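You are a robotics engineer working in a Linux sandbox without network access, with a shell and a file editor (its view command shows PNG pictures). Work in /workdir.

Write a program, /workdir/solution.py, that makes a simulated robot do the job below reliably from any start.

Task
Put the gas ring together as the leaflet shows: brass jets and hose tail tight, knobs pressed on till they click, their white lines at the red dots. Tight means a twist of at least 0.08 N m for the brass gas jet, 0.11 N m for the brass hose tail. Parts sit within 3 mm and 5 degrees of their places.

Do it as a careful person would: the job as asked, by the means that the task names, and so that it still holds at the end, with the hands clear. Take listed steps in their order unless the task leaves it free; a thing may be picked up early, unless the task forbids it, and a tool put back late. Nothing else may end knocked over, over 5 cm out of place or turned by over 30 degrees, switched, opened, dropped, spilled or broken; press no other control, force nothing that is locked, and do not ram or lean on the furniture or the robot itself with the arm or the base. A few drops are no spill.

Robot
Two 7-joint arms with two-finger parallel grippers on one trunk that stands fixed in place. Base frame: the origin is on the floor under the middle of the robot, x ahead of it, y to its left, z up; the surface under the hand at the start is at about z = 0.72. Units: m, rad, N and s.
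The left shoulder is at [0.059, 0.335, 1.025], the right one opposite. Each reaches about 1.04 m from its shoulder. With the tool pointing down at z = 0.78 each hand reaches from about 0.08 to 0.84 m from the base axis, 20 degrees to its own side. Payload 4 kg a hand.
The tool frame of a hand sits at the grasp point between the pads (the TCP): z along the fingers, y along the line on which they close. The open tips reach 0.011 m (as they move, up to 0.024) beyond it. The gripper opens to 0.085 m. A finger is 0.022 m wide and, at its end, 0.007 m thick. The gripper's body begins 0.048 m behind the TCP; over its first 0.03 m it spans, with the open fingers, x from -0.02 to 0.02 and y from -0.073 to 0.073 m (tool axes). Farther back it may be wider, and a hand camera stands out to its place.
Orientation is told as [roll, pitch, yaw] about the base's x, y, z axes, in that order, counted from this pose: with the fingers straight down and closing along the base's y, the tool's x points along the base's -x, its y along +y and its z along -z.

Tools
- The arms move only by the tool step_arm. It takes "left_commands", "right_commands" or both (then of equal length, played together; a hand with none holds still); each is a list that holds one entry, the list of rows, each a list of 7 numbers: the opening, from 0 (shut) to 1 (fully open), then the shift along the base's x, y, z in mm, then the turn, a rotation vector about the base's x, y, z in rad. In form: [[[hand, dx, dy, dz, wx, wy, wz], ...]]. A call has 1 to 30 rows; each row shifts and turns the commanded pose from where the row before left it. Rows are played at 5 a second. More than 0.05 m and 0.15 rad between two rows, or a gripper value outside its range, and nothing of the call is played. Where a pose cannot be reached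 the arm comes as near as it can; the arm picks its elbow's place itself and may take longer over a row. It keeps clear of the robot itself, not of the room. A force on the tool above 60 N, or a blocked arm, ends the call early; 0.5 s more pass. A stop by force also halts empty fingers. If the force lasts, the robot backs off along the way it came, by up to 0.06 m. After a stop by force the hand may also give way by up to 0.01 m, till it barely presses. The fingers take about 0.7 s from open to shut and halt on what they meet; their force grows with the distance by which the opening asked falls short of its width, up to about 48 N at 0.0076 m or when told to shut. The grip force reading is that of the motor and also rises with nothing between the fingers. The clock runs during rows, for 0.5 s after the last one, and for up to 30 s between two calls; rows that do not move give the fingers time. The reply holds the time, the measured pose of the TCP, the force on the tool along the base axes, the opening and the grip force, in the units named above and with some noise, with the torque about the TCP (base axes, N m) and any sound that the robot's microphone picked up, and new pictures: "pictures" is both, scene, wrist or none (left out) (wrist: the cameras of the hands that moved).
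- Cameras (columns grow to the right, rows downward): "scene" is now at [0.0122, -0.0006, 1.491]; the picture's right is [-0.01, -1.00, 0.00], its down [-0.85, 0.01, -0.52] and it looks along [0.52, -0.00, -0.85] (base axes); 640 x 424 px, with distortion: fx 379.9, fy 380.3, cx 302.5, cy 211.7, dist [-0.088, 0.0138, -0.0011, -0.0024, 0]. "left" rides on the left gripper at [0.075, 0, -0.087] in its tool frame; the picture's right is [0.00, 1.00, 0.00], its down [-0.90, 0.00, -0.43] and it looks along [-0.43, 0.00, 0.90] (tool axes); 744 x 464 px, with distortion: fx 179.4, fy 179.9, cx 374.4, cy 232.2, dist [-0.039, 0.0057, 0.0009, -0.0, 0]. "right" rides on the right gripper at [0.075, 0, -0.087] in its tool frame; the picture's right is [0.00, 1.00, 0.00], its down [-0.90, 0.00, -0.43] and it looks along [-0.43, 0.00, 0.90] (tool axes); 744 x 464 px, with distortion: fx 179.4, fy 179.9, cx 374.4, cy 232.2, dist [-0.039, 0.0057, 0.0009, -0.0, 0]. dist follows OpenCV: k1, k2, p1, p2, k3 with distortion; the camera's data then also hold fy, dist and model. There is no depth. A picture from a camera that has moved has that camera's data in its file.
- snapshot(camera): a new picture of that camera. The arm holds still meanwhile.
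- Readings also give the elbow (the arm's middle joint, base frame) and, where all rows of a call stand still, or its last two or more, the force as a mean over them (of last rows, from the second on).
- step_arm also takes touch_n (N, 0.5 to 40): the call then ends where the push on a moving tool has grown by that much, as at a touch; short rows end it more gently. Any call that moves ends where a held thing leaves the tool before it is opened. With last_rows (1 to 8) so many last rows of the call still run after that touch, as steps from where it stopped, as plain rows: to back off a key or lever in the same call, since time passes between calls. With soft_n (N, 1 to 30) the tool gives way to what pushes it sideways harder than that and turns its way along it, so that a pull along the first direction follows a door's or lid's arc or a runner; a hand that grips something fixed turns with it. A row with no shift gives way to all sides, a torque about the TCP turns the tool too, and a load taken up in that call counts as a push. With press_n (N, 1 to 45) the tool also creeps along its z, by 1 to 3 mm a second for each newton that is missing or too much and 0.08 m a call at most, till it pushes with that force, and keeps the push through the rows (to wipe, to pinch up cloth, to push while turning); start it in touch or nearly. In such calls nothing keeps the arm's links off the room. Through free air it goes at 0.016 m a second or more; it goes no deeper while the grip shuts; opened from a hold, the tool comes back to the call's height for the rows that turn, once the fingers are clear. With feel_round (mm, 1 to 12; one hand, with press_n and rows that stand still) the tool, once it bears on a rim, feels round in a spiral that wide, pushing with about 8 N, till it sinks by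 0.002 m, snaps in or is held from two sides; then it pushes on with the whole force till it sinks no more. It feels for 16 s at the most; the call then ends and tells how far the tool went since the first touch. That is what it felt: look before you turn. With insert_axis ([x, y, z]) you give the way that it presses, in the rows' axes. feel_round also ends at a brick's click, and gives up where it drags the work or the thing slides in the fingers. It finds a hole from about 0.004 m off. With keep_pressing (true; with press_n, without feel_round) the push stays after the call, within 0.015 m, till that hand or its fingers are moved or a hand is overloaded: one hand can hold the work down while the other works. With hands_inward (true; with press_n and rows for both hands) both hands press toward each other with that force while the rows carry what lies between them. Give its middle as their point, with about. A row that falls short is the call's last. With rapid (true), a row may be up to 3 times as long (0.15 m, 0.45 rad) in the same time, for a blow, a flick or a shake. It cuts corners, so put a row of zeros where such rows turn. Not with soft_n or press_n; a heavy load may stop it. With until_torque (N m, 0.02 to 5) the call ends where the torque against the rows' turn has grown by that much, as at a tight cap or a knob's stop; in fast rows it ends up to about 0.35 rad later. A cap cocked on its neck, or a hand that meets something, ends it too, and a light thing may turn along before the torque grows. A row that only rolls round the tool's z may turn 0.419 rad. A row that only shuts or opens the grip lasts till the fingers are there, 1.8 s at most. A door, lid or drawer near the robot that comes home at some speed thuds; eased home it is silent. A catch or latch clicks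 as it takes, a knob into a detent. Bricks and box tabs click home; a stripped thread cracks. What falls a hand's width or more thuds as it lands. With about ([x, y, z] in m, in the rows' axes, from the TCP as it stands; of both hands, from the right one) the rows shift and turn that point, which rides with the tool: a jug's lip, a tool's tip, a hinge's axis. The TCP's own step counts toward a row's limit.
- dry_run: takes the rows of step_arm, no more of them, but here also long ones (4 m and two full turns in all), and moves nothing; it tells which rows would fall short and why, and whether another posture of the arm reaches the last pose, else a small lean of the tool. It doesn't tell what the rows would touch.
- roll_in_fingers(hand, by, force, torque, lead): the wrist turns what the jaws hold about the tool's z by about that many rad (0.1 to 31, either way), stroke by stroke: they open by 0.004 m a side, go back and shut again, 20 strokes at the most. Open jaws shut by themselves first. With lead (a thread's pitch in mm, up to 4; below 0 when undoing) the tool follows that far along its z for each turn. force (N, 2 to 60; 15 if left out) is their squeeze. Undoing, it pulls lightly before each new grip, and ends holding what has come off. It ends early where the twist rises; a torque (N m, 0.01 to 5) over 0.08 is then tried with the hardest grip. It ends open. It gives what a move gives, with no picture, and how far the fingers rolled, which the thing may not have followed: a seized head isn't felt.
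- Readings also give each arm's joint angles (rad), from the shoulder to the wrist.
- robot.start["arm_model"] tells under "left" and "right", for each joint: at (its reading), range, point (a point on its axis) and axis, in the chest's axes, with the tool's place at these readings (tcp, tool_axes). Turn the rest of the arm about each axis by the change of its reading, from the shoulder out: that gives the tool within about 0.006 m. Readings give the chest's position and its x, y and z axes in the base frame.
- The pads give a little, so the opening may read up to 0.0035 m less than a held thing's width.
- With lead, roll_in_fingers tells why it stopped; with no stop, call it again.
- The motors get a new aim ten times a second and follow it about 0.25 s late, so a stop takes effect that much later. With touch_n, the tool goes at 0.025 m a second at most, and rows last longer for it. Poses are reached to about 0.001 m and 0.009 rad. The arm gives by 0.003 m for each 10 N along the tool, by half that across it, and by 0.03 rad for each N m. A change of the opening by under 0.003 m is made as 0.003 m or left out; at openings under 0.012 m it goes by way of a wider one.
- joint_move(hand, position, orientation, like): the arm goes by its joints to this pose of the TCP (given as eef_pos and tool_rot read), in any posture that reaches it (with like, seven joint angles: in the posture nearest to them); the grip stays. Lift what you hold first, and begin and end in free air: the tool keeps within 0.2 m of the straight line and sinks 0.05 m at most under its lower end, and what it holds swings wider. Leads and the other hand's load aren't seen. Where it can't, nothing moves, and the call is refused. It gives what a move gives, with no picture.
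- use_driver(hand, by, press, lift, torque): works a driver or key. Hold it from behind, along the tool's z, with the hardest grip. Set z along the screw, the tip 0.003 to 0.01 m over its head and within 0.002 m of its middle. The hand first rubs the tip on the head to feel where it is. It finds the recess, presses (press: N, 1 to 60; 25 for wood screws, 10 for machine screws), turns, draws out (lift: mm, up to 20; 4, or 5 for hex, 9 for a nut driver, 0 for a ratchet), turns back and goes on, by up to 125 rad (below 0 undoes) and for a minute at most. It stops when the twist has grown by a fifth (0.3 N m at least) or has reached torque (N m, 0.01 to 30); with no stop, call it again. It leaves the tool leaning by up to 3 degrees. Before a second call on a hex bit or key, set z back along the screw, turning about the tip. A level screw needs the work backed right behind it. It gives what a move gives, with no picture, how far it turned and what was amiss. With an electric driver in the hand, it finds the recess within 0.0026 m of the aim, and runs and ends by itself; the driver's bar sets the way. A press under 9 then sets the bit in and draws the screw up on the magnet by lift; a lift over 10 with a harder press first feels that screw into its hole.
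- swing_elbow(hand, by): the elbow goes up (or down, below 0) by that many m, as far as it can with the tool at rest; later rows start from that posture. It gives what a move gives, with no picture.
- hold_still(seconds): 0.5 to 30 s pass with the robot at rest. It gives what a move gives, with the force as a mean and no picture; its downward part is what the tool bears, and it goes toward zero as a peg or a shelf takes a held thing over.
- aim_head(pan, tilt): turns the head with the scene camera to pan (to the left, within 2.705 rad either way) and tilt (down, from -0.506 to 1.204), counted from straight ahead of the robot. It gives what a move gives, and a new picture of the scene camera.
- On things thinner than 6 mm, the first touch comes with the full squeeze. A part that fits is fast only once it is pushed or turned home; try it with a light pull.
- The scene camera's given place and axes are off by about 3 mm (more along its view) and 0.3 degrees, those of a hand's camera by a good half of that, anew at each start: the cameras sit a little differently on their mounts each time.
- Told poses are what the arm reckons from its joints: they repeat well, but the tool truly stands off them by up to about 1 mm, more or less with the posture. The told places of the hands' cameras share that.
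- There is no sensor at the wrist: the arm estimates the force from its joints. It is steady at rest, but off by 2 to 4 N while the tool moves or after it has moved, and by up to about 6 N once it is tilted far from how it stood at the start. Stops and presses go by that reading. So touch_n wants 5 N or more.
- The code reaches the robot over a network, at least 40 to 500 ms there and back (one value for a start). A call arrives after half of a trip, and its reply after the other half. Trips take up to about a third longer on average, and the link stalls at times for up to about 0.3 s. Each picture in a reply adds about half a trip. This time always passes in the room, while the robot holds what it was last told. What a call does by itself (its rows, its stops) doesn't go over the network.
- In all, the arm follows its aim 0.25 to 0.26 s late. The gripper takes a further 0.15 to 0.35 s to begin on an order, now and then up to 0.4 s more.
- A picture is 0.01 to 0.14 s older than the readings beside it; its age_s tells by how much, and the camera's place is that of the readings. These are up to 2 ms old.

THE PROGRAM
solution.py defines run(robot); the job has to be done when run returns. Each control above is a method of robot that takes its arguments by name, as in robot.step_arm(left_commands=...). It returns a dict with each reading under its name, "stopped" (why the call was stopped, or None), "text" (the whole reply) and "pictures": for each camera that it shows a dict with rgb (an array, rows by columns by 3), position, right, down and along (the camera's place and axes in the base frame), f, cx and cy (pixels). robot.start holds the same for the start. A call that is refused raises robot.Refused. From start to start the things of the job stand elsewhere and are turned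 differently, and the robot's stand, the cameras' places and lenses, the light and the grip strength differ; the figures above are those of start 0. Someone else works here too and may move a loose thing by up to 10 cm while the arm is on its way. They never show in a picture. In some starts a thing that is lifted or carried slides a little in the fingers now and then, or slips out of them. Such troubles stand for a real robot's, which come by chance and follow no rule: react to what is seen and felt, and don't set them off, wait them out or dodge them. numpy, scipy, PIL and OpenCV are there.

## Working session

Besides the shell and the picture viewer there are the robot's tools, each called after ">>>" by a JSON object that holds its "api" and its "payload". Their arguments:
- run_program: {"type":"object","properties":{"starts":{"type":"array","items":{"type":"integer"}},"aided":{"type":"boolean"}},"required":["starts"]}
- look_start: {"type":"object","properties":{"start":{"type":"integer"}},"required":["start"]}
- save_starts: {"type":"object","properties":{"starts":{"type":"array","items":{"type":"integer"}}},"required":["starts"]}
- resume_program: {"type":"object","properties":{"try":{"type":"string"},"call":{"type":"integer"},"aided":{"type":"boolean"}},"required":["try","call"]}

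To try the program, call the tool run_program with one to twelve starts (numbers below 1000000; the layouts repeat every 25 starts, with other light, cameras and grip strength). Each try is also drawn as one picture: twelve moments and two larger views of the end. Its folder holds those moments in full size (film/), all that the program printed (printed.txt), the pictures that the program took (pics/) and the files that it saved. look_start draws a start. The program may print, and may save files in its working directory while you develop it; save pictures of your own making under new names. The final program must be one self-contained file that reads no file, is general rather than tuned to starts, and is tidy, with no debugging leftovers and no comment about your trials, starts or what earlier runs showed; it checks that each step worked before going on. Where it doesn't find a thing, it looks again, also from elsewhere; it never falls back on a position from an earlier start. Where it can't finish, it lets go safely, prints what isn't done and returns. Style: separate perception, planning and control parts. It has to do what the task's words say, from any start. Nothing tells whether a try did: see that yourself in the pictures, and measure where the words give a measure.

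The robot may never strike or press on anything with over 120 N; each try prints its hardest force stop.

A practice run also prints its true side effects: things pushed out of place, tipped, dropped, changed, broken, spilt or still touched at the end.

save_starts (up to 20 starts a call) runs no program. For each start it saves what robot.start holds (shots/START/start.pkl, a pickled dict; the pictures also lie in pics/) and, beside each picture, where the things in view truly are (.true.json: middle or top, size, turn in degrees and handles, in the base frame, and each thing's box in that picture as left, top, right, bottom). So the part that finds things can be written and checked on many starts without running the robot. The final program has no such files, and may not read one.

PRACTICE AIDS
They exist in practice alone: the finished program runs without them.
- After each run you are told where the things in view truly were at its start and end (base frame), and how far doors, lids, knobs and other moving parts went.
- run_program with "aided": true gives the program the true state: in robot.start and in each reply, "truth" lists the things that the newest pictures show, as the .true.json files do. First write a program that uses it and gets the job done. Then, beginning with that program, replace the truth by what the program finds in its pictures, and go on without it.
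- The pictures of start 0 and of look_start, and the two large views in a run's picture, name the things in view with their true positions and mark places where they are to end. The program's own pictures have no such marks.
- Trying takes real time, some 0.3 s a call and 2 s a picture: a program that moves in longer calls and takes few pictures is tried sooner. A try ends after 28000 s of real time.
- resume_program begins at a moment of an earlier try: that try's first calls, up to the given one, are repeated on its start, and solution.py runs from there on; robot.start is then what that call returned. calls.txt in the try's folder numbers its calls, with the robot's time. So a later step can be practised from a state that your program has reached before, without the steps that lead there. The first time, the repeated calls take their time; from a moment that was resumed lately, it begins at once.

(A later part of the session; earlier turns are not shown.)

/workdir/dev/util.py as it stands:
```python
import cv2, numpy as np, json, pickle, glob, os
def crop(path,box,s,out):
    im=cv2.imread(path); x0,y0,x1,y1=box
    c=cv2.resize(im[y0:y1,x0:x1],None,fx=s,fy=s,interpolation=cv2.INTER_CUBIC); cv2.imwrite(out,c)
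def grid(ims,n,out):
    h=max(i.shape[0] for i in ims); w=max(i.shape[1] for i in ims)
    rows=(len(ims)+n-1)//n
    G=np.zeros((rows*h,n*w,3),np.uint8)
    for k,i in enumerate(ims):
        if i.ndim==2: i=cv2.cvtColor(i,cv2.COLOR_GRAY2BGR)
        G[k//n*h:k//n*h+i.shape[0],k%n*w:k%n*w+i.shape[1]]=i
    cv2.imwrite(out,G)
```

```bash
cd /workdir; cat > dev/tab.py <<'E'
import json,collections,pickle
T=collections.defaultdict(list)
for s in range(28):
    seen={}
    for c in ('scene','left','right'):
        for t in json.load(open(f'shots/{s}/pics/000_{c}.true.json'))['things']:
            seen[(t['name'],tuple(t['centre']))]=t
    for t in seen.values(): T[t['name']].append((s,t))
    d=pickle.load(open(f'shots/{s}/start.pkl','rb'))
    print(s,len(seen),d['left_eef_pos'],d['right_eef_pos'],d['chest position'],d['head pan, tilt'],[ (round(p['f']),p['rgb'].shape[:2]) for p in d['pictures'].values()])
for n,l in T.items():
    print(n, set(tuple(t['size']) for s,t in l))
    print('  '.join(f"{s}:({t['centre'][0]*1000:.0f},{t['centre'][1]*1000:.0f},{t['centre'][2]*1000:.0f})y{t['yaw']:.0f}"+(f"T{t['tilt']}" if t['tilt'] else '') for s,t in l))
E
python3 dev/tab.py
```

```text
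0 16 [0.506, 0.1972, 0.9902] [0.4975, -0.219, 0.9917] [0.0, 0.0001, 1.025] [-0.009, 1.023] [(380, (424, 640)), (179, (464, 744)), (179, (464, 744))]
1 16 [0.4693, 0.2739, 1.0554] [0.5058, -0.1981, 1.0259] [0.0001, 0.0002, 1.0247] [0.103, 0.801] [(370, (424, 640)), (179, (464, 744)), (179, (464, 744))]
2 16 [0.5101, 0.1888, 1.0456] [0.5008, -0.212, 1.0582] [0.0001, -0.0, 1.0249] [0.084, 0.867] [(368, (424, 640)), (179, (464, 744)), (179, (464, 744))]
3 16 [0.4134, 0.2024, 1.0916] [0.5079, -0.1938, 0.9923] [-0.0001, -0.0, 1.0249] [0.042, 0.89] [(300, (424, 640)), (179, (464, 744)), (179, (464, 744))]
4 16 [0.5128, 0.1806, 1.0047] [0.4554, -0.2968, 1.0895] [-0.0, -0.0, 1.0248] [-0.223, 0.935] [(387, (424, 640)), (179, (464, 744)), (179, (464, 744))]
5 16 [0.4079, 0.2126, 1.0953] [0.5152, -0.173, 1.0254] [-0.0, 0.0001, 1.0249] [0.073, 0.869] [(346, (424, 640)), (179, (464, 744)), (179, (464, 744))]
6 16 [0.5134, 0.2762, 1.0437] [0.4371, -0.1426, 1.0653] [0.0001, 0.0002, 1.0248] [-0.012, 0.88] [(334, (424, 640)), (179, (464, 744)), (179, (464, 744))]
7 16 [0.5224, 0.347, 0.9936] [0.5206, -0.1569, 1.0215] [-0.0001, 0.0001, 1.0248] [0.087, 0.866] [(344, (424, 640)), (179, (464, 744)), (179, (464, 744))]
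8 16 [0.4997, 0.212, 1.0246] [0.4386, -0.139, 1.0775] [0.0001, 0.0, 1.0247] [-0.016, 0.883] [(371, (424, 640)), (179, (464, 744)), (179, (464, 744))]
9 16 [0.4865, 0.2432, 1.0067] [0.4947, -0.2252, 1.0497] [0.0, 0.0001, 1.0248] [0.068, 0.878] [(312, (424, 640)), (179, (464, 744)), (179, (464, 744))]
10 16 [0.5171, 0.311, 1.0026] [0.5123, -0.181, 0.9966] [-0.0, 0.0001, 1.0248] [0.021, 0.827] [(367, (424, 640)), (179, (464, 744)), (179, (464, 744))]
11 16 [0.4937, 0.2262, 1.0415] [0.5085, -0.191, 1.0351] [0.0, 0.0, 1.0249] [0.134, 0.899] [(339, (424, 640)), (179, (464, 744)), (179, (464, 744))]
12 15 [0.5009, 0.4208, 1.0876] [0.4518, -0.0851, 1.0892] [0.0001, 0.0001, 1.0248] [0.216, 0.887] [(302, (424, 640)), (179, (464, 744)), (179, (464, 744))]
13 16 [0.4669, 0.2776, 1.0562] [0.5188, -0.1613, 1.0058] [-0.0001, 0.0, 1.0248] [0.086, 0.876] [(347, (424, 640)), (179, (464, 744)), (179, (464, 744))]
14 16 [0.5016, 0.2082, 0.9997] [0.4985, -0.2172, 1.0225] [0.0, 0.0001, 1.0247] [0.038, 0.878] [(307, (424, 640)), (179, (464, 744)), (179, (464, 744))]
15 16 [0.5128, 0.1791, 1.0049] [0.4339, -0.1533, 1.074] [0.0001, -0.0001, 1.025] [-0.01, 0.892] [(355, (424, 640)), (179, (464, 744)), (179, (464, 744))]
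16 16 [0.4271, 0.1703, 1.0726] [0.4405, -0.1325, 1.0657] [-0.0, -0.0, 1.0248] [0.045, 0.867] [(386, (424, 640)), (179, (464, 744)), (179, (464, 744))]
17 16 [0.4199, 0.1876, 1.0834] [0.4936, -0.2283, 1.0196] [-0.0001, -0.0, 1.0248] [-0.017, 0.883] [(341, (424, 640)), (179, (464, 744)), (179, (464, 744))]
18 16 [0.4715, 0.2698, 1.0862] [0.5236, -0.1431, 1.0222] [0.0, 0.0001, 1.0247] [0.124, 0.885] [(320, (424, 640)), (179, (464, 744)), (179, (464, 744))]
19 16 [0.4719, 0.2694, 1.0153] [0.5125, -0.1796, 1.0415] [-0.0001, -0.0001, 1.0248] [0.01, 0.881] [(351, (424, 640)), (179, (464, 744)), (179, (464, 744))]
20 16 [0.4198, 0.1875, 1.07] [0.5104, -0.1856, 1.0385] [-0.0001, 0.0, 1.0248] [0.075, 0.88] [(342, (424, 640)), (179, (464, 744)), (179, (464, 744))]
21 16 [0.5162, 0.2773, 1.0174] [0.4398, -0.1328, 1.0876] [0.0002, 0.0, 1.0248] [0.099, 0.871] [(302, (424, 640)), (179, (464, 744)), (179, (464, 744))]
22 16 [0.4669, 0.2768, 1.0254] [0.4254, -0.1734, 1.0958] [0.0002, 0.0001, 1.0248] [0.061, 0.887] [(317, (424, 640)), (179, (464, 744)), (179, (464, 744))]
23 16 [0.493, 0.2287, 1.0605] [0.5007, -0.2129, 1.0261] [0.0002, 0.0001, 1.0247] [-0.003, 0.881] [(301, (424, 640)), (179, (464, 744)), (179, (464, 744))]
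24 16 [0.4268, 0.172, 1.0609] [0.5019, -0.2078, 1.012] [0.0001, -0.0001, 1.0246] [-0.012, 0.864] [(368, (424, 640)), (179, (464, 744)), (179, (464, 744))]
25 16 [0.4843, 0.2465, 1.0346] [0.4405, -0.1331, 1.0592] [0.0001, -0.0002, 1.0248] [0.07, 0.89] [(376, (424, 640)), (179, (464, 744)), (179, (464, 744))]
26 16 [0.4833, 0.2477, 1.0062] [0.441, -0.1295, 1.0571] [-0.0001, -0.0001, 1.0248] [0.157, 0.864] [(305, (424, 640)), (179, (464, 744)), (179, (464, 744))]
27 16 [0.5022, 0.2074, 0.9976] [0.5173, -0.1667, 1.0234] [-0.0002, -0.0001, 1.0247] [0.084, 0.853] [(351, (424, 640)), (179, (464, 744)), (179, (464, 744))]
burner drip ring {(0.1, 0.1, 0.015)}
0:(516,457,737)y-20  0:(518,-339,737)y71  1:(561,465,737)y2  1:(551,-347,737)y-87  2:(568,418,737)y-90  2:(552,-370,737)y-93  3:(611,422,737)y3  3:(538,-369,737)y-81  4:(532,345,737)y-168  4:(516,-456,737)y-153  5:(524,460,737)y-105  5:(523,-349,737)y-119  6:(549,465,737)y109  6:(533,-403,736)y-106T13  7:(558,520,737)y161  7:(549,-331,737)y47  8:(543,463,737)y-17  8:(515,-404,735)y-17T11  9:(568,418,737)y-90  9:(528,-407,736)y109T12  10:(558,462,737)y46  10:(542,-313,737)y175  11:(543,397,737)y-167  11:(527,-321,737)y-103  12:(539,495,737)y177  12:(534,-252,737)y-17  13:(518,461,737)y-111  13:(568,-328,737)y128  14:(547,385,737)y61  14:(537,-374,737)y92  15:(560,449,737)y111  15:(517,-405,735)y165T11  16:(546,450,737)y-141  16:(537,-352,737)y-68  17:(575,432,737)y121  17:(524,-390,736)y74T13  18:(538,534,737)y93  18:(521,-242,737)y-17  19:(535,435,737)y47  19:(521,-369,737)y145  20:(599,424,737)y122  20:(523,-380,737)y-82  21:(532,420,737)y-121  21:(563,-388,737)y24  22:(522,453,737)y-161  22:(550,-374,737)y-128  23:(563,381,737)y-120  23:(544,-479,737)y72  24:(551,367,737)y-105  24:(568,-432,737)y-90  25:(516,457,737)y-20  25:(518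,-339,737)y71  26:(561,465,737)y2  26:(551,-347,737)y-87  27:(568,418,737)y-90  27:(552,-370,737)y-93
burner throat {(0.046, 0.046, 0.038)}
0:(856,276,739)y90  0:(799,-187,749)y-136  1:(847,315,739)y-109  1:(845,-188,739)y-7  2:(791,281,749)y66  2:(790,-193,749)y0  3:(839,177,739)y103  3:(824,-198,739)y-118  4:(822,176,739)y1  4:(835,-298,739)y-22  5:(838,282,739)y-179  5:(832,-190,739)y-138  6:(786,275,749)y-60  6:(760,-192,749)y-90  7:(760,328,749)y-90  7:(848,-91,739)y167  8:(784,300,749)y-106  8:(821,-195,739)y79  9:(830,331,739)y82  9:(760,-192,749)y-90  10:(850,276,739)y-142  10:(823,-138,739)y173  11:(760,278,749)y-90  11:(819,-192,739)y56  12:(843,410,739)y12  12:(760,-92,749)y-90  13:(818,316,744)y165T20  13:(760,-142,749)y-90  14:(794,233,749)y13  14:(760,-242,749)y-90  15:(833,103,739)y-178  15:(770,-210,749)y-179  16:(831,245,739)y2  16:(785,-206,749)y-7  17:(837,200,739)y96  17:(841,-180,740)y-133T80  18:(773,447,749)y145  18:(835,-100,739)y-36  19:(854,225,739)y115  19:(834,-194,739)y-125  20:(796,313,749)y-28  20:(760,-192,749)y-90  21:(836,258,741)y49T80  21:(839,-131,739)y59  22:(852,224,739)y169  22:(817,-193,744)y175T21  23:(842,226,739)y-47  23:(859,-251,739)y11  24:(845,156,739)y-148  24:(760,-292,749)y-90  25:(856,276,739)y90  25:(799,-187,749)y-136  26:(847,315,739)y-109  26:(845,-188,739)y-7  27:(791,281,749)y66  27:(790,-193,749)y0
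large flame crown {(0.06, 0.06, 0.012)}
0:(527,79,736)y5  1:(675,-197,736)y-90  2:(675,-197,736)y-90  3:(675,-197,736)y-90  4:(675,-297,736)y-90  5:(675,-197,736)y-90  6:(675,-197,736)y-90  7:(691,-204,736)y-103  8:(560,-294,736)y91  9:(675,-197,736)y-90  10:(675,-147,736)y-90  11:(675,-197,736)y-90  12:(675,-97,736)y-90  13:(675,-147,736)y-90  14:(675,-247,736)y-90  15:(695,-192,736)y-92  16:(675,-197,736)y-90  17:(675,-197,736)y-90  18:(675,-97,736)y-90  19:(688,-192,736)y-166  20:(675,-197,736)y-90  21:(675,-197,736)y-90  22:(675,-197,736)y-90  23:(585,-310,736)y174  24:(675,-297,736)y-90  25:(527,79,736)y5  26:(675,-197,736)y-90  27:(675,-197,736)y-90
large burner cap {(0.058, 0.058, 0.015)}
0:(535,332,737)y-36  1:(555,305,737)y-33  2:(576,289,737)y-3  3:(502,280,734)y-120T27  4:(565,219,737)y-179  5:(521,290,737)y94  6:(501,343,734)y92T26  7:(539,353,737)y-88  8:(540,274,737)y157  9:(537,271,737)y134  10:(535,320,737)y33  11:(538,296,737)y-89  12:(543,393,737)y89  13:(524,330,737)y84  14:(575,255,737)y-90  15:(602,282,737)y-50  16:(534,298,737)y97  17:(559,297,737)y-33  18:(562,381,737)y70  19:(501,296,734)y71T26  20:(575,305,737)y-90  21:(532,275,737)y7  22:(548,277,737)y-177  23:(551,199,737)y-131  24:(551,236,737)y26  25:(535,332,737)y-36  26:(555,305,737)y-33  27:(576,289,737)y-3
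round pan support {(0.144, 0.144, 0.066)}
0:(723,405,763)y-90  0:(703,-402,763)y-21T8  1:(760,465,761)y-46T6  1:(723,-319,763)y-90  2:(748,427,763)y64  2:(723,-319,763)y-90  3:(806,449,760)y55T5  3:(725,-338,763)y170  4:(751,335,763)y-8  4:(709,-502,763)y55T8  5:(765,419,763)y125  5:(723,-319,763)y-90  6:(777,472,760)y98T6  6:(705,-391,763)y179  7:(764,468,763)y-61  7:(725,-328,763)y3  8:(782,444,761)y65T6  8:(714,-361,763)y-94  9:(716,463,763)y11  9:(710,-369,763)y140  10:(794,464,763)y-5  10:(723,-269,763)y-90  11:(723,405,763)y-90  11:(723,-319,763)y-90  12:(730,569,763)y162  12:(723,-219,763)y-90  13:(736,456,763)y-6  13:(723,-269,763)y-90  14:(777,397,761)y-149T6  14:(723,-369,763)y-90  15:(788,483,759)y114T5  15:(709,-409,762)y0T7  16:(784,382,763)y-154  16:(723,-319,763)y-90  17:(758,464,761)y111T6  17:(719,-346,763)y95  18:(745,583,761)y-1T6  18:(723,-219,763)y-90  19:(721,460,763)y-106  19:(723,-319,763)y-90  20:(777,442,761)y4T7  20:(723,-319,763)y-90  21:(779,436,761)y23T7  21:(723,-319,763)y-90  22:(773,481,760)y-136T5  22:(723,-319,763)y-90  23:(742,374,761)y-155T7  23:(722,-336,763)y80  24:(752,321,763)y135  24:(723,-419,763)y-90  25:(723,405,763)y-90  25:(703,-402,763)y-21T8  26:(760,465,761)y-46T6  26:(723,-319,763)y-90  27:(748,427,763)y64  27:(723,-319,763)y-90
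small flame crown {(0.047, 0.047, 0.012)}
0:(698,275,736)y5  1:(675,283,736)y-90  2:(675,283,736)y-90  3:(698,266,736)y-4  4:(675,183,736)y-90  5:(604,305,736)y101  6:(676,298,736)y134  7:(675,333,736)y-90  8:(669,295,736)y135  9:(656,305,736)y-51  10:(667,526,736)y-176  11:(675,283,736)y-90  12:(685,433,736)y-135  13:(649,332,736)y166  14:(675,233,736)y-90  15:(692,287,736)y11  16:(623,272,736)y-152  17:(675,283,736)y-90  18:(675,383,736)y-90  19:(706,283,736)y-26  20:(520,233,736)y-107  21:(675,283,736)y-90  22:(675,283,736)y-90  23:(667,196,736)y81  24:(675,183,736)y-90  25:(698,275,736)y5  26:(675,283,736)y-90  27:(675,283,736)y-90
small burner cap {(0.045, 0.045, 0.015)}
0:(547,-200,737)y-64  1:(574,-232,737)y-157  2:(581,-228,737)y-36  3:(560,-262,737)y5  4:(500,-324,733)y-131T26  5:(501,-225,734)y161T29  6:(521,-278,737)y-18  7:(516,-180,737)y-98  8:(503,-207,735)y-134T35  9:(524,-229,737)y-88  10:(549,-142,737)y-104  11:(590,-201,737)y15  12:(501,-82,734)y-158T29  13:(538,-161,737)y-30  14:(537,-199,737)y-90  15:(533,-222,737)y-145  16:(502,-181,734)y-68T30  17:(503,-282,734)y-155T32  18:(512,-100,737)y-93  19:(515,-234,737)y115  20:(515,-180,737)y-151  21:(575,-219,737)y-90  22:(589,-201,737)y-171  23:(501,-318,734)y160T29  24:(522,-285,737)y87  25:(547,-200,737)y-64  26:(574,-232,737)y-157  27:(581,-228,737)y-36
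brass gas jet {(0.019, 0.019, 0.018)}
0:(555,143,739)y-1  0:(540,-43,739)y0  1:(518,134,739)y165  1:(553,1,739)y-117  2:(516,89,739)y104  2:(539,-112,739)y-84  3:(564,100,739)y46  3:(543,-17,739)y-90  4:(543,3,739)y-90  4:(524,-147,739)y59  5:(535,80,739)y-146  5:(566,2,739)y94  6:(543,103,739)y-90  6:(489,-12,729)y-94T90  7:(543,153,739)y-90  7:(533,18,739)y105  8:(533,88,739)y-59  8:(555,-33,739)y-88  9:(543,103,739)y-90  9:(552,23,739)y-144  10:(535,136,739)y32  10:(521,53,739)y-31  11:(557,83,739)y8  11:(518,-79,739)y65  12:(543,203,739)y-90  12:(525,127,739)y56  13:(561,154,739)y-97  13:(545,4,739)y112  14:(518,49,739)y67  14:(488,-47,729)y-89T90  15:(543,103,739)y-90  15:(519,-76,739)y83  16:(518,71,739)y-139  16:(543,-17,739)y-90  17:(489,105,729)y104T90  17:(543,-17,739)y-90  18:(552,196,739)y-105  18:(543,83,739)y-90  19:(543,103,739)y-90  19:(481,-61,729)y34T180  20:(519,62,739)y-121  20:(521,-44,739)y-76  21:(543,103,739)y-90  21:(543,-17,739)y-90  22:(543,138,739)y97  22:(560,-48,739)y39  23:(539,36,739)y3  23:(518,-134,739)y-107  24:(534,-12,739)y69  24:(529,-163,739)y-125  25:(555,143,739)y-1  25:(540,-43,739)y0  26:(518,134,739)y165  26:(553,1,739)y-117  27:(516,89,739)y104  27:(539,-112,739)y-84
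gas ring knob {(0.033, 0.033, 0.02)}
0:(514,167,740)y12  0:(559,-129,740)y81  1:(532,209,740)y33  1:(543,-132,740)y-119  2:(520,190,740)y-25  2:(530,-159,740)y-109  3:(540,183,740)y-115  3:(527,-76,740)y-47  4:(500,30,736)y94T27  4:(547,-238,740)y105  5:(511,155,740)y-78  5:(517,-32,740)y-143  6:(549,163,740)y56  6:(560,-144,740)y99  7:(534,199,740)y-107  7:(534,-66,740)y33  8:(555,171,740)y62  8:(526,-107,740)y-109  9:(540,183,740)y-115  9:(553,-160,740)y-45  10:(540,233,740)y-115  10:(539,-21,740)y124  11:(540,183,740)y-115  11:(524,-186,740)y-98  12:(556,274,740)y16  12:(540,3,740)y-65  13:(500,248,736)y-18T27  13:(543,-91,740)y-76  14:(532,163,740)y81  14:(499,-97,736)y-165T25  15:(561,201,740)y-180  15:(503,-153,737)y131T36  16:(542,211,740)y-75  16:(501,-74,736)y164T28  17:(525,197,740)y-162  17:(503,-110,737)y159T32  18:(500,239,736)y-93T26  18:(512,-31,740)y-109  19:(515,155,740)y-95  19:(549,-161,740)y-35  20:(547,170,740)y-4  20:(521,-113,740)y168  21:(540,183,740)y-115  21:(531,-61,740)y168  22:(526,213,740)y-4  22:(555,-126,740)y93  23:(540,83,740)y-115  23:(514,-215,740)y179  24:(501,107,737)y-159T29  24:(531,-217,740)y-152  25:(514,167,740)y12  25:(559,-129,740)y81  26:(532,209,740)y33  26:(543,-132,740)y-119  27:(520,190,740)y-25  27:(530,-159,740)y-109
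brass hose tail {(0.022, 0.022, 0.036)}
0:(502,8,734)y138T78  1:(560,76,739)y-1T106  2:(543,43,748)y-90  3:(478,110,729)y-69T106  4:(561,-46,739)y-84T105  5:(543,43,748)y-90  6:(540,67,739)y169T105  7:(506,74,734)y-157T129  8:(555,28,739)y-146T106  9:(556,62,739)y-175T106  10:(543,93,748)y-90  11:(549,-29,739)y49T106  12:(545,164,739)y-75T106  13:(556,91,739)y171T106  14:(550,3,739)y95T106  15:(487,22,729)y176T106  16:(501,7,733)y161T79  17:(541,27,739)y-28T106  18:(543,143,748)y-90  19:(537,-22,739)y-142T105  20:(514,22,738)y-169T111  21:(548,20,739)y-92T106  22:(506,55,734)y138T78  23:(518,-18,739)y-57T106  24:(563,-75,739)y-178T106  25:(502,8,734)y138T78  26:(560,76,739)y-1T106  27:(543,43,748)y-90
table gas ring {(0.36, 0.204, 0.063)}
0:(693,43,761)y-90  1:(693,43,761)y-90  2:(693,43,761)y-90  3:(693,43,761)y-90  4:(693,-57,761)y-90  5:(693,43,761)y-90  6:(693,43,761)y-90  7:(693,93,761)y-90  8:(693,43,761)y-90  9:(693,43,761)y-90  10:(693,93,761)y-90  11:(693,43,761)y-90  13:(693,93,761)y-90  14:(693,-7,761)y-90  15:(693,43,761)y-90  16:(693,43,761)y-90  17:(693,43,761)y-90  18:(693,143,761)y-90  19:(693,43,761)y-90  20:(693,43,761)y-90  21:(693,43,761)y-90  22:(693,43,761)y-90  23:(693,-57,761)y-90  24:(693,-57,761)y-90  25:(693,43,761)y-90  26:(693,43,761)y-90  27:(693,43,761)y-90
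```

```bash
cd /workdir; cat >> dev/util.py <<'E'
class Cam:
    def __init__(s,d,rgb=None):
        s.p=np.array(d['position'],float); s.R=np.array([d['right'],d['down'],d['along']],float)
        u,_,vt=np.linalg.svd(s.R); s.R=u@vt
        s.K=np.array([[d['f'],0,d['cx']],[0,d.get('fy',d['f']),d['cy']],[0,0,1.]]); s.D=np.array(d.get('dist',[0]*5),float); s.rgb=rgb
    @staticmethod
    def load(path):
        path=path[:-4] if path.endswith('.png') else path
        return Cam(json.load(open(path+'.json')),cv2.imread(path+'.png')[:,:,::-1].copy())
    def proj(s,P):
        P=np.asarray(P,float); q=(P-s.p)@s.R.T; z=np.maximum(q[...,2],1e-6); x=q[...,0]/z; y=q[...,1]/z
        r2=x*x+y*y; k1,k2,p1,p2,k3=s.D; f=1+k1*r2+k2*r2*r2+k3*r2**3
        return np.stack([s.K[0,0]*(x*f+2*p1*x*y+p2*(r2+2*x*x))+s.K[0,2], s.K[1,1]*(y*f+p1*(r2+2*y*y)+2*p2*x*y)+s.K[1,2]],-1)
    def ray(s,uv):
        uv=np.asarray(uv,float); n=cv2.undistortPointsIter(uv.reshape(-1,1,2),s.K,s.D,None,None,(3,40,1e-9)).reshape(-1,2)
        d=np.c_[n,np.ones(len(n))]@s.R; return (d/np.linalg.norm(d,axis=1,keepdims=True)).reshape(uv.shape[:-1]+(3,))
    def hit(s,uv,z):
        d=s.ray(uv); return s.p+d*((z-s.p[2])/d[...,2])[...,None]
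E
python3 -c "
import sys; sys.path.insert(0,'dev')
from util import *
c=Cam.load('shots/1/pics/000_scene')
b=c.hit([[241.3,175],[370,184]],0.72); print(b)
for z in (0.9,0.93,0.96,0.99): print(c.hit([[243,79],[380,86]],z))
print(c.hit([[110+690/4,60+620/4],[110+970/4,60+640/4],[110+740/4,60+738/4],[110+892/4,60+750/4],[110+835/4,60+572/4],[110+700/4,60+737/4]],0.77))
c=Cam.load('shots/2/pics/000_scene')
print(c.hit([[228,158],[362,146]],0.72))
"

```

```text
[[ 0.92933871  0.30282896  0.72      ]
 [ 0.92802767 -0.11672719  0.72      ]]
[[ 1.24165379  0.34544333  0.9       ]
 [ 1.24114944 -0.13817436  0.9       ]]
[[ 1.18153262  0.32879427  0.93      ]
 [ 1.18105317 -0.13094106  0.93      ]]
[[ 1.12141144  0.31214522  0.96      ]
 [ 1.1209569  -0.12370776  0.96      ]]
[[ 1.06129027  0.29549617  0.99      ]
 [ 1.06086063 -0.11647446  0.99      ]]
[[ 0.7168114   0.13449624  0.77      ]
 [ 0.71756392 -0.05741609  0.77      ]
 [ 0.61701319  0.08826718  0.77      ]
 [ 0.61701178 -0.00888319  0.77      ]
 [ 0.77383523  0.03872285  0.77      ]
 [ 0.61521726  0.11379366  0.77      ]]
[[ 0.88668589  0.31757872  0.72      ]
 [ 0.98239794 -0.11044264  0.72      ]]
```

```bash
cd /workdir; cat > dev/lib0.py <<'E'
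import numpy as np, pickle, json
from scipy.spatial.transform import Rotation as Rot
R0=np.diag([-1.,1,-1])
def rot(v): return Rot.from_rotvec(v).as_matrix()
def Rz(a): return rot([0,0,a])
def Ry(a): return rot([0,a,0])
def Rx(a): return rot([a,0,0])
class Arm:
    def __init__(s,robot,h):
        s.r=robot; s.h=h; s.open=1.0; s.take(robot.start)
    def take(s,d):
        s.d=d; s.p=np.array(d[s.h+'_eef_pos']); s.R=Rot.from_euler('xyz',d[s.h+'_tool_rot']).as_matrix()@R0
    def rows(s,rows,**kw):
        d=s.r.step_arm(**{s.h+'_commands':[[[float(x) for x in r] for r in rows]]},**kw); s.take(d)
        if d['stopped']: print('STOP',d['stopped'])
        return d
    def go(s,p,R=None,o=None,step=0.04,**kw):
        if o is not None: s.open=o
        R=s.R if R is None else R
        dp=np.array(p)-s.p; w=Rot.from_matrix(R@s.R.T).as_rotvec()
        n=max(1,int(np.ceil(max(np.linalg.norm(dp)/step,np.linalg.norm(w)/0.14))))
        rows=[[s.open,*(dp*1000/n),*(w/n)]]*n
        while rows:
            d=s.rows(rows[:30],**kw); rows=rows[30:]
        print('go',s.h,np.round(p,4),'err',np.round((s.p-p)*1000,1),np.round(Rot.from_matrix(s.R@R.T).as_rotvec(),3),'t',d['clock'],'J',d[s.h+'_joint angles'])
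        return d
    def snap(s):
        d=s.r.snapshot(camera=s.h); return d
E
cat dev/lib0.py > solution.py; cat >> solution.py <<'E'
def run(robot):
    L=Arm(robot,'left'); Rr=Arm(robot,'right')
    print([m for m in dir(robot) if not m.startswith('_')])
    print(robot.start['truth'])
    Rr.go([0.4,-0.45,1.05],R0)
    # leaflet (start 1)
    b=np.array([0.929,0.093,0.72]); up=np.array([0.44,0,0.9]); n=np.array([-0.9,0,0.44])
    R=Ry(-np.radians(55))@R0
    L.go([0.7,0.15,1.0],R)
    for u,y in ((0.27,0.11),(0.27,0.0),(0.27,-0.11),(0.20,-0.11),(0.20,0),(0.20,0.11),(0.14,0.09),(0.14,-0.09)):
        L.go(b+up*u+[0,y,0]+n*0.045,R); d=L.snap()
    print(d['text']); print(d.keys()); print(d['truth'])
    L.go([0.75,0.04,0.98],R)
    L.go([0.72,0.04,0.92],R0); L.snap()
    for p in ([0.75,0.133,0.83],[0.75,-0.047,0.83],[0.80,0.043,0.83],[0.65,0.09,0.81],[0.65,-0.005,0.81],[0.70,0.133,0.81],[0.62,0.043,0.80]):
        L.go(p,R0); L.snap()
    for t in robot.start['truth']['things'] if isinstance(robot.start['truth'],dict) else robot.start['truth']:
        c=np.array(t['centre'])
        if c[1]>0.05 and t['name']!='table gas ring':
            L.go([L.p[0],L.p[1],0.86]); L.go([c[0]+0.03,c[1],0.86],R0); L.snap()
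            L.go([c[0],c[1],t['foot_top_z'][1]+0.025],R0); L.snap()
    L.go([0.5,0.3,1.0],R0)
E
```

```text
(no output)
```

>>> {"api": "run_program", "payload": {"starts": [1], "aided": true}}

```text
start 1: the program ran to its end; ended at 82 s after 76 calls; force stops 0; side effects: none; picture: runs/004_start1/film.png
truly, at the start (base frame, m): burner drip ring middle [0.561, 0.465, 0.737], turned 2.0 degrees; burner throat middle [0.847, 0.315, 0.739], turned -109.0 degrees; large flame crown middle [0.675, -0.197, 0.736], turned -90.0 degrees; large burner cap middle [0.555, 0.305, 0.737], turned -33.0 degrees; round pan support middle [0.76, 0.465, 0.761], turned -46.0 degrees; burner drip ring middle [0.551, -0.347, 0.737], turned -87.0 degrees; burner throat middle [0.845, -0.188, 0.739], turned -7.0 degrees; small flame crown middle [0.675, 0.283, 0.736], turned -90.0 degrees; small burner cap middle [0.574, -0.232, 0.737], turned -157.0 degrees; round pan support middle [0.723, -0.319, 0.763], turned -90.0 degrees; brass gas jet middle [0.518, 0.134, 0.739], turned 165.0 degrees; gas ring knob middle [0.532, 0.209, 0.74], turned 33.0 degrees; brass gas jet middle [0.553, 0.001, 0.739], turned -117.0 degrees; gas ring knob middle [0.543, -0.132, 0.74], turned -119.0 degrees; brass hose tail middle [0.56, 0.076, 0.739], turned -1.0 degrees; table gas ring middle [0.693, 0.043, 0.761], turned -90.0 degrees
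truly, at the end (base frame, m): burner drip ring middle [0.561, 0.465, 0.737], turned 2.0 degrees; burner throat middle [0.847, 0.315, 0.739], turned -109.0 degrees; large flame crown middle [0.675, -0.197, 0.736], turned -90.0 degrees; large burner cap middle [0.555, 0.305, 0.737], turned -33.0 degrees; round pan support middle [0.76, 0.465, 0.761], turned -46.0 degrees; burner drip ring middle [0.551, -0.347, 0.737], turned -87.0 degrees; burner throat middle [0.845, -0.188, 0.739], turned -7.0 degrees; small flame crown middle [0.675, 0.283, 0.736], turned -90.0 degrees; small burner cap middle [0.574, -0.232, 0.737], turned -157.0 degrees; round pan support middle [0.723, -0.319, 0.763], turned -90.0 degrees; brass gas jet middle [0.518, 0.134, 0.739], turned 165.0 degrees; gas ring knob middle [0.532, 0.209, 0.74], turned 33.0 degrees; brass gas jet middle [0.553, 0.001, 0.739], turned -117.0 degrees; gas ring knob middle [0.543, -0.132, 0.74], turned -119.0 degrees; brass hose tail middle [0.56, 0.076, 0.739], turned -1.0 degrees; table gas ring middle [0.693, 0.043, 0.761], turned -90.0 degrees
.188, 1.405, 1.731, 3.063]
go left [0.7766 0.3616 0.86  ] err [-0.2  0.1  0.7] [0. 0. 0.] t 49.1 J [-0.108, 1.377, -1.438, 0.176, 1.403, 1.737, 3.07]
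go left [0.585 0.305 0.86 ] err [ 0.4 -0.5  0.5] [-0.002 -0.     0.002] t 51.9 J [-0.56, 1.295, -1.602, 1.461, 1.299, 1.628, 2.227]
go left [0.555 0.305 0.77 ] err [ 0.1  0.9 -0.1] [-0.002 -0.     0.002] t 53.2 J [-0.607, 1.419, -1.511, 1.646, 1.422, 1.499, 2.11]
go left [0.5551 0.3059 0.86  ] err [-0.7 -0.4 -0.6] [0. 0. 0.] t 55.3 J [-0.607, 1.283, -1.616, 1.581, 1.281, 1.609, 2.154]
go left [0.79  0.465 0.86 ] err [-32.  -22.2  -0.2] [ 0.    -0.005  0.   ] t 58.0 J [-0.307, 1.414, -1.751, 0.386, 1.679, 1.778, 3.06]
go left [0.76  0.465 0.828] err [-2.3 -9.2 13.7] [ 0.    -0.005  0.002] t 59.7 J [-0.335, 1.438, -1.737, 0.408, 1.67, 1.752, 3.065]
go left [0.7577 0.4558 0.86  ] err [-1.6  0.7 -0.9] [ 0.001 -0.005  0.008] t 60.8 J [-0.339, 1.4, -1.662, 0.407, 1.588, 1.752, 3.058]
go left [0.705 0.283 0.86 ] err [ 1.7 -0.5  0.3] [ 0.011  0.002 -0.003] t 62.4 J [-0.274, 1.403, -1.691, 0.864, 1.529, 1.777, 2.543]
go left [0.675 0.283 0.767] err [ 0.1 -0.1  0.6] [-0.002  0.    -0.005] t 63.7 J [-0.377, 1.541, -1.653, 1.126, 1.578, 1.656, 2.398]
go left [0.6751 0.2829 0.86  ] err [0.3 0.1 0. ] [-0.002  0.002  0.   ] t 65.1 J [-0.353, 1.408, -1.716, 1.047, 1.497, 1.775, 2.433]
go left [0.548 0.134 0.86 ] err [-1.   0.1  0.2] [-0.    -0.002 -0.002] t 66.7 J [-0.222, 1.342, -1.67, 1.468, 1.354, 1.689, 1.874]
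go left [0.518 0.134 0.773] err [ 0.2 -0.4 -0.5] [-0.004  0.002  0.007] t 68.0 J [-0.248, 1.47, -1.583, 1.635, 1.466, 1.573, 1.747]
go left [0.5182 0.1336 0.86  ] err [-0.1  0.5 -0.1] [0. 0. 0.] t 70.1 J [-0.243, 1.337, -1.684, 1.569, 1.333, 1.679, 1.782]
go left [0.562 0.209 0.86 ] err [ 0.1 -0.5  0.7] [-0.004  0.002  0.004] t 72.0 J [-0.379, 1.354, -1.693, 1.496, 1.36, 1.705, 1.993]
go left [0.532 0.209 0.775] err [-0.2  0.7  0.1] [ 0.009 -0.005 -0.005] t 74.1 J [-0.41, 1.473, -1.6, 1.679, 1.478, 1.597, 1.874]
go left [0.5318 0.2097 0.86  ] err [ 0.7 -0.1 -1.4] [0. 0. 0.] t 76.1 J [-0.403, 1.347, -1.705, 1.613, 1.347, 1.698, 1.909]
go left [0.59  0.076 0.86 ] err [-0.8 -0.1 -0.4] [ 0.002  0.003 -0.003] t 77.5 J [-0.047, 1.356, -1.634, 1.192, 1.391, 1.709, 1.981]
go left [0.56  0.076 0.779] err [ 0.4  0.  -0.2] [-0.002 -0.002  0.005] t 78.8 J [-0.089, 1.466, -1.574, 1.382, 1.47, 1.592, 1.843]
go left [0.5 0.3 1. ] err [0.5 0.8 1.2] [-0.007  0.002 -0.004] t 81.5 J [-0.667, 1.028, -1.77, 1.539, 1.019, 1.751, 2.164]
```

```bash
cd /workdir; ls runs/004_start1 runs/004_start1/pics | head -80; cut -c1-400 runs/004_start1/printed.txt | head -75; head -20 runs/004_start1/calls.txt
```

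```text
runs/004_start1:
calls.txt
film
film.png
pics
printed.txt
solution.py

runs/004_start1/pics:
000_left.json
000_left.png
000_right.json
000_right.png
000_scene.json
000_scene.png
005_left.json
005_left.png
007_left.json
007_left.png
009_left.json
009_left.png
011_left.json
011_left.png
014_left.json
014_left.png
016_left.json
016_left.png
018_left.json
018_left.png
021_left.json
021_left.png
025_left.json
025_left.png
027_left.json
027_left.png
029_left.json
029_left.png
032_left.json
032_left.png
034_left.json
034_left.png
036_left.json
036_left.png
038_left.json
038_left.png
041_left.json
041_left.png
044_left.json
044_left.png
047_left.json
047_left.png
051_left.json
051_left.png
053_left.json
053_left.png
057_left.json
057_left.png
059_left.json
059_left.png
063_left.json
063_left.png
065_left.json
065_left.png
068_left.json
068_left.png
071_left.json
071_left.png
074_left.json
074_left.png
076_left.json
076_left.png
080_left.json
080_left.png
082_left.json
082_left.png
086_left.json
086_left.png
088_left.json
088_left.png
['Refused', 'start']
[{'name': 'burner drip ring', 'centre': [0.561, 0.465, 0.737], 'size': [0.1, 0.1, 0.015], 'yaw': 2.0, 'tilt': 0, 'foot_top_z': [0.73, 0.745]}, {'name': 'burner throat', 'centre': [0.847, 0.315, 0.739], 'size': [0.046, 0.046, 0.038], 'yaw': -109.0, 'tilt': 0, 'foot_top_z': [0.72, 0.758]}, {'name': 'large flame crown', 'centre': [0.675, -0.197, 0.736], 'size': [0.06, 0.06, 0.012], 'yaw': -90.0, 'til
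go right [ 0.4  -0.45  1.05] err [-0.1 -0.2  0.3] [ 0.004 -0.004  0.   ] t 2.0 J [-1.302, 0.389, -1.321, 1.674, 0.38, 1.379, 3.067]
go left [0.7  0.15 1.  ] err [ 0.3 -0.6 -0.8] [-0.002 -0.002 -0.   ] t 4.6 J [0.169, 0.534, -0.382, 1.831, 1.854, 0.541, 1.11]
go left [1.0073 0.203  0.9828] err [0.2 0.4 0.9] [-0.003 -0.002 -0.001] t 7.2 J [0.058, 1.264, -0.773, 0.415, 1.175, 0.689, 2.585]
go left [1.0073 0.093  0.9828] err [-1.4 31.9 -0.1] [ 0.003 -0.    -0.003] t 8.8 J [0.271, 1.375, -0.773, 0.072, 1.127, 0.812, 2.702]
go left [ 1.0073 -0.017   0.9828] err [ -3.6 131.1   0. ] [ 0.003 -0.003 -0.003] t 9.9 J [0.3, 1.393, -0.773, 0.019, 1.122, 0.826, 2.719]
go left [ 0.9765 -0.017   0.9198] err [14.4 77.2 35.9] [ 0.001 -0.009 -0.001] t 11.2 J [0.377, 1.431, -0.71, 0.019, 1.152, 0.815, 2.602]
go left [0.9765 0.093  0.9198] err [-0.   0.2  1.2] [ 0.001 -0.005 -0.003] t 12.6 J [0.22, 1.276, -0.553, 0.552, 1.281, 0.625, 2.199]
go left [0.9765 0.203  0.9198] err [ 0.1 -1.1 -0.1] [ 0.     0.004 -0.001] t 14.6 J [0.024, 1.185, -0.534, 0.773, 1.278, 0.483, 2.199]
go left [0.9501 0.183  0.8658] err [ 0.6  1.1 -0.7] [ 0.     0.004 -0.001] t 16.5 J [0.15, 1.15, -0.187, 0.951, 1.333, 0.29, 1.829]
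go left [0.9501 0.003  0.8658] err [-0.5  0.8 -0.5] [-0.001 -0.002  0.005] t 18.2 J [0.414, 1.367, -0.321, 0.457, 1.154, 0.635, 2.07]
taken
dict_keys(['stopped', 'text', 'taken', 'truth', 'pictures'])
[{'name': 'burner drip ring', 'centre': [0.561, 0.465, 0.737], 'size': [0.1, 0.1, 0.015], 'yaw': 2.0, 'tilt': 0, 'foot_top_z': [0.73, 0.745]}, {'name': 'burner throat', 'centre': [0.847, 0.315, 0.739], 'size': [0.046, 0.046, 0.038], 'yaw': -109.0, 'tilt': 0, 'foot_top_z': [0.72, 0.758]}, {'name': 'large flame crown', 'centre': [0.675, -0.197, 0.736], 'size': [0.06, 0.06, 0.012], 'yaw': -90.0, 'til
go left [0.75 0.04 0.98] err [ 0.  -0.7  0.7] [-0.003 -0.003  0.003] t 20.4 J [0.546, 0.707, -0.066, 1.506, 1.503, 0.51, 1.314]
go left [0.72 0.04 0.92] err [0.4 1.6 3.6] [-0.003 -0.054 -0.003] t 23.9 J [0.412, 1.283, -0.686, 0.035, 0.7, 1.78, 2.714]
go left [0.75  0.133 0.83 ] err [-0.3 -1.7 -0.2] [-0.002  0.002 -0.002] t 26.3 J [0.206, 1.325, -0.648, 0.286, 0.623, 1.587, 2.766]
go left [ 0.75  -0.047  0.83 ] err [ -1.4 143.9  -0.4] [-0.004 -0.004 -0.002] t 28.3 J [0.312, 1.405, -0.623, 0.058, 0.616, 1.686, 2.796]
go left [0.8   0.043 0.83 ] err [-50.1  51.7  -1.8] [-0.004 -0.007 -0.002] t 29.2 J [0.325, 1.421, -0.62, 0.019, 0.618, 1.698, 2.806]
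go left [0.65 0.09 0.81] err [0.4 0.2 1.4] [-0.003 -0.005 -0.   ] t 31.1 J [0.166, 1.058, -0.548, 1.012, 0.51, 1.185, 2.48]
go left [ 0.65  -0.005  0.81 ] err [-0.3  0.3 -1.7] [0.007 0.004 0.004] t 32.5 J [0.363, 1.173, -0.527, 0.728, 0.501, 1.333, 2.421]
go left [0.7   0.133 0.81 ] err [-0.4 -1.2  0.8] [-0.01   0.002  0.   ] t 34.0 J [0.12, 1.143, -0.545, 0.803, 0.501, 1.292, 2.628]
go left [0.62  0.043 0.8  ] err [ 0.5  0.4 -0.8] [ 0.004 -0.002 -0.004] t 35.4 J [0.255, 1.058, -0.531, 1.052, 0.508, 1.152, 2.386]
go left [0.6205 0.0434 0.86  ] err [-0.3  0.5  1.1] [ 0.002 -0.     0.002] t 36.5 J [0.255, 0.986, -0.552, 0.993, 0.48, 1.274, 2.41]
go left [0.591 0.465 0.86 ] err [-0.2  0.2  0.3] [ 0.002 -0.003 -0.004] t 39.3 J [-0.639, 0.866, -0.749, 1.384, 0.613, 1.126, 2.95]
go left [0.561 0.465 0.77 ] err [-0.5 -0.2 -1.4] [ 0.002  0.002 -0.   ] t 40.6 J [-0.644, 0.944, -0.668, 1.569, 0.71, 0.885, 2.854]
go left [0.5605 0.4648 0.86  ] err [ 0.5  0.5 -0.3] [0. 0. 0.] t 42.6 J [-0.686, 0.817, -0.759, 1.496, 0.609, 1.075, 2.932]
go left [0.877 0.315 0.86 ] err [-101.9   48.6   -0.3] [-0.002 -0.     0.002] t 46.6 J [-0.124, 1.358, -1.227, 0.211, 1.19, 1.709, 3.065]
go left [0.847 0.315 0.783] err [-70.4  46.6  74. ] [-0.002 -0.     0.002] t 48.2 J [-0.113, 1.382, -1.44, 0.188, 1.405, 1.731, 3.063]
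go left [0.7766 0.3616 0.86  ] err [-0.2  0.1  0.7] [0. 0. 0.] t 49.1 J [-0.108, 1.377, -1.438, 0.176, 1.403, 1.737, 3.07]
go left [0.585 0.305 0.86 ] err [ 0.4 -0.5  0.5] [-0.002 -0.     0.002] t 51.9 J [-0.56, 1.295, -1.602, 1.461, 1.299, 1.628, 2.227]
go left [0.555 0.305 0.77 ] err [ 0.1  0.9 -0.1] [-0.002 -0.     0.002] t 53.2 J [-0.607, 1.419, -1.511, 1.646, 1.422, 1.499, 2.11]
go left [0.5551 0.3059 0.86  ] err [-0.7 -0.4 -0.6] [0. 0. 0.] t 55.3 J [-0.607, 1.283, -1.616, 1.581, 1.281, 1.609, 2.154]
go left [0.79  0.465 0.86 ] err [-32.  -22.2  -0.2] [ 0.    -0.005  0.   ] t 58.0 J [-0.307, 1.414, -1.751, 0.386, 1.679, 1.778, 3.06]
go left [0.76  0.465 0.828] err [-2.3 -9.2 13.7] [ 0.    -0.005  0.002] t 59.7 J [-0.335, 1.438, -1.737, 0.408, 1.67, 1.752, 3.065]
go left [0.7577 0.4558 0.86  ] err [-1.6  0.7 -0.9] [ 0.001 -0.005  0.008] t 60.8 J [-0.339, 1.4, -1.662, 0.407, 1.588, 1.752, 3.058]
go left [0.705 0.283 0.86 ] err [ 1.7 -0.5  0.3] [ 0.011  0.002 -0.003] t 62.4 J [-0.274, 1.403, -1.691, 0.864, 1.529, 1.777, 2.543]
go left [0.675 0.283 0.767] err [ 0.1 -0.1  0.6] [-0.002  0.    -0.005] t 63.7 J [-0.377, 1.541, -1.653, 1.126, 1.578, 1.656, 2.398]
go left [0.6751 0.2829 0.86  ] err [0.3 0.1 0. ] [-0.002  0.002  0.   ] t 65.1 J [-0.353, 1.408, -1.716, 1.047, 1.497, 1.775, 2.433]
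go left [0.548 0.134 0.86 ] err [-1.   0.1  0.2] [-0.    -0.002 -0.002] t 66.7 J [-0.222, 1.342, -1.67, 1.468, 1.354, 1.689, 1.874]
go left [0.518 0.134 0.773] err [ 0.2 -0.4 -0.5] [-0.004  0.002  0.007] t 68.0 J [-0.248, 1.47, -1.583, 1.635, 1.466, 1.573, 1.747]
go left [0.5182 0.1336 0.86  ] err [-0.1  0.5 -0.1] [0. 0. 0.] t 70.1 J [-0.243, 1.337, -1.684, 1.569, 1.333, 1.679, 1.782]
go left [0.562 0.209 0.86 ] err [ 0.1 -0.5  0.7] [-0.004  0.002  0.004] t 72.0 J [-0.379, 1.354, -1.693, 1.496, 1.36, 1.705, 1.993]
go left [0.532 0.209 0.775] err [-0.2  0.7  0.1] [ 0.009 -0.005 -0.005] t 74.1 J [-0.41, 1.473, -1.6, 1.679, 1.478, 1.597, 1.874]
go left [0.5318 0.2097 0.86  ] err [ 0.7 -0.1 -1.4] [0. 0. 0.] t 76.1 J [-0.403, 1.347, -1.705, 1.613, 1.347, 1.698, 1.909]
go left [0.59  0.076 0.86 ] err [-0.8 -0.1 -0.4] [ 0.002  0.003 -0.003] t 77.5 J [-0.047, 1.356, -1.634, 1.192, 1.391, 1.709, 1.981]
go left [0.56  0.076 0.779] err [ 0.4  0.  -0.2] [-0.002 -0.002  0.005] t 78.8 J [-0.089, 1.466, -1.574, 1.382, 1.47, 1.592, 1.843]
go left [0.5 0.3 1. ] err [0.5 0.8 1.2] [-0.007  0.002 -0.004] t 81.5 J [-0.667, 1.028, -1.77, 1.539, 1.019, 1.751, 2.164]
1 2.0 s step_arm
2 4.6 s step_arm
3 7.2 s step_arm
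4 7.3 s snapshot
5 8.8 s step_arm
6 8.9 s snapshot
7 9.9 s step_arm
8 10.0 s snapshot
9 11.2 s step_arm
10 11.2 s snapshot
11 12.6 s step_arm
12 12.6 s snapshot
13 14.6 s step_arm
14 14.7 s snapshot
15 16.5 s step_arm
16 16.6 s snapshot
17 18.2 s step_arm
18 18.3 s snapshot
19 20.4 s step_arm
20 23.9 s step_arm
```

```bash
cd /workdir; python3 -c "
import sys; sys.path.insert(0,'dev')
from util import *
P='runs/004_start1/pics/'
grid([cv2.imread(P+f'{i:03d}_left.png')[::-1,::-1] for i in (5,7,14,16,18,21)],2,'dev/v/a.png')
"
```

```text
(no output)
```

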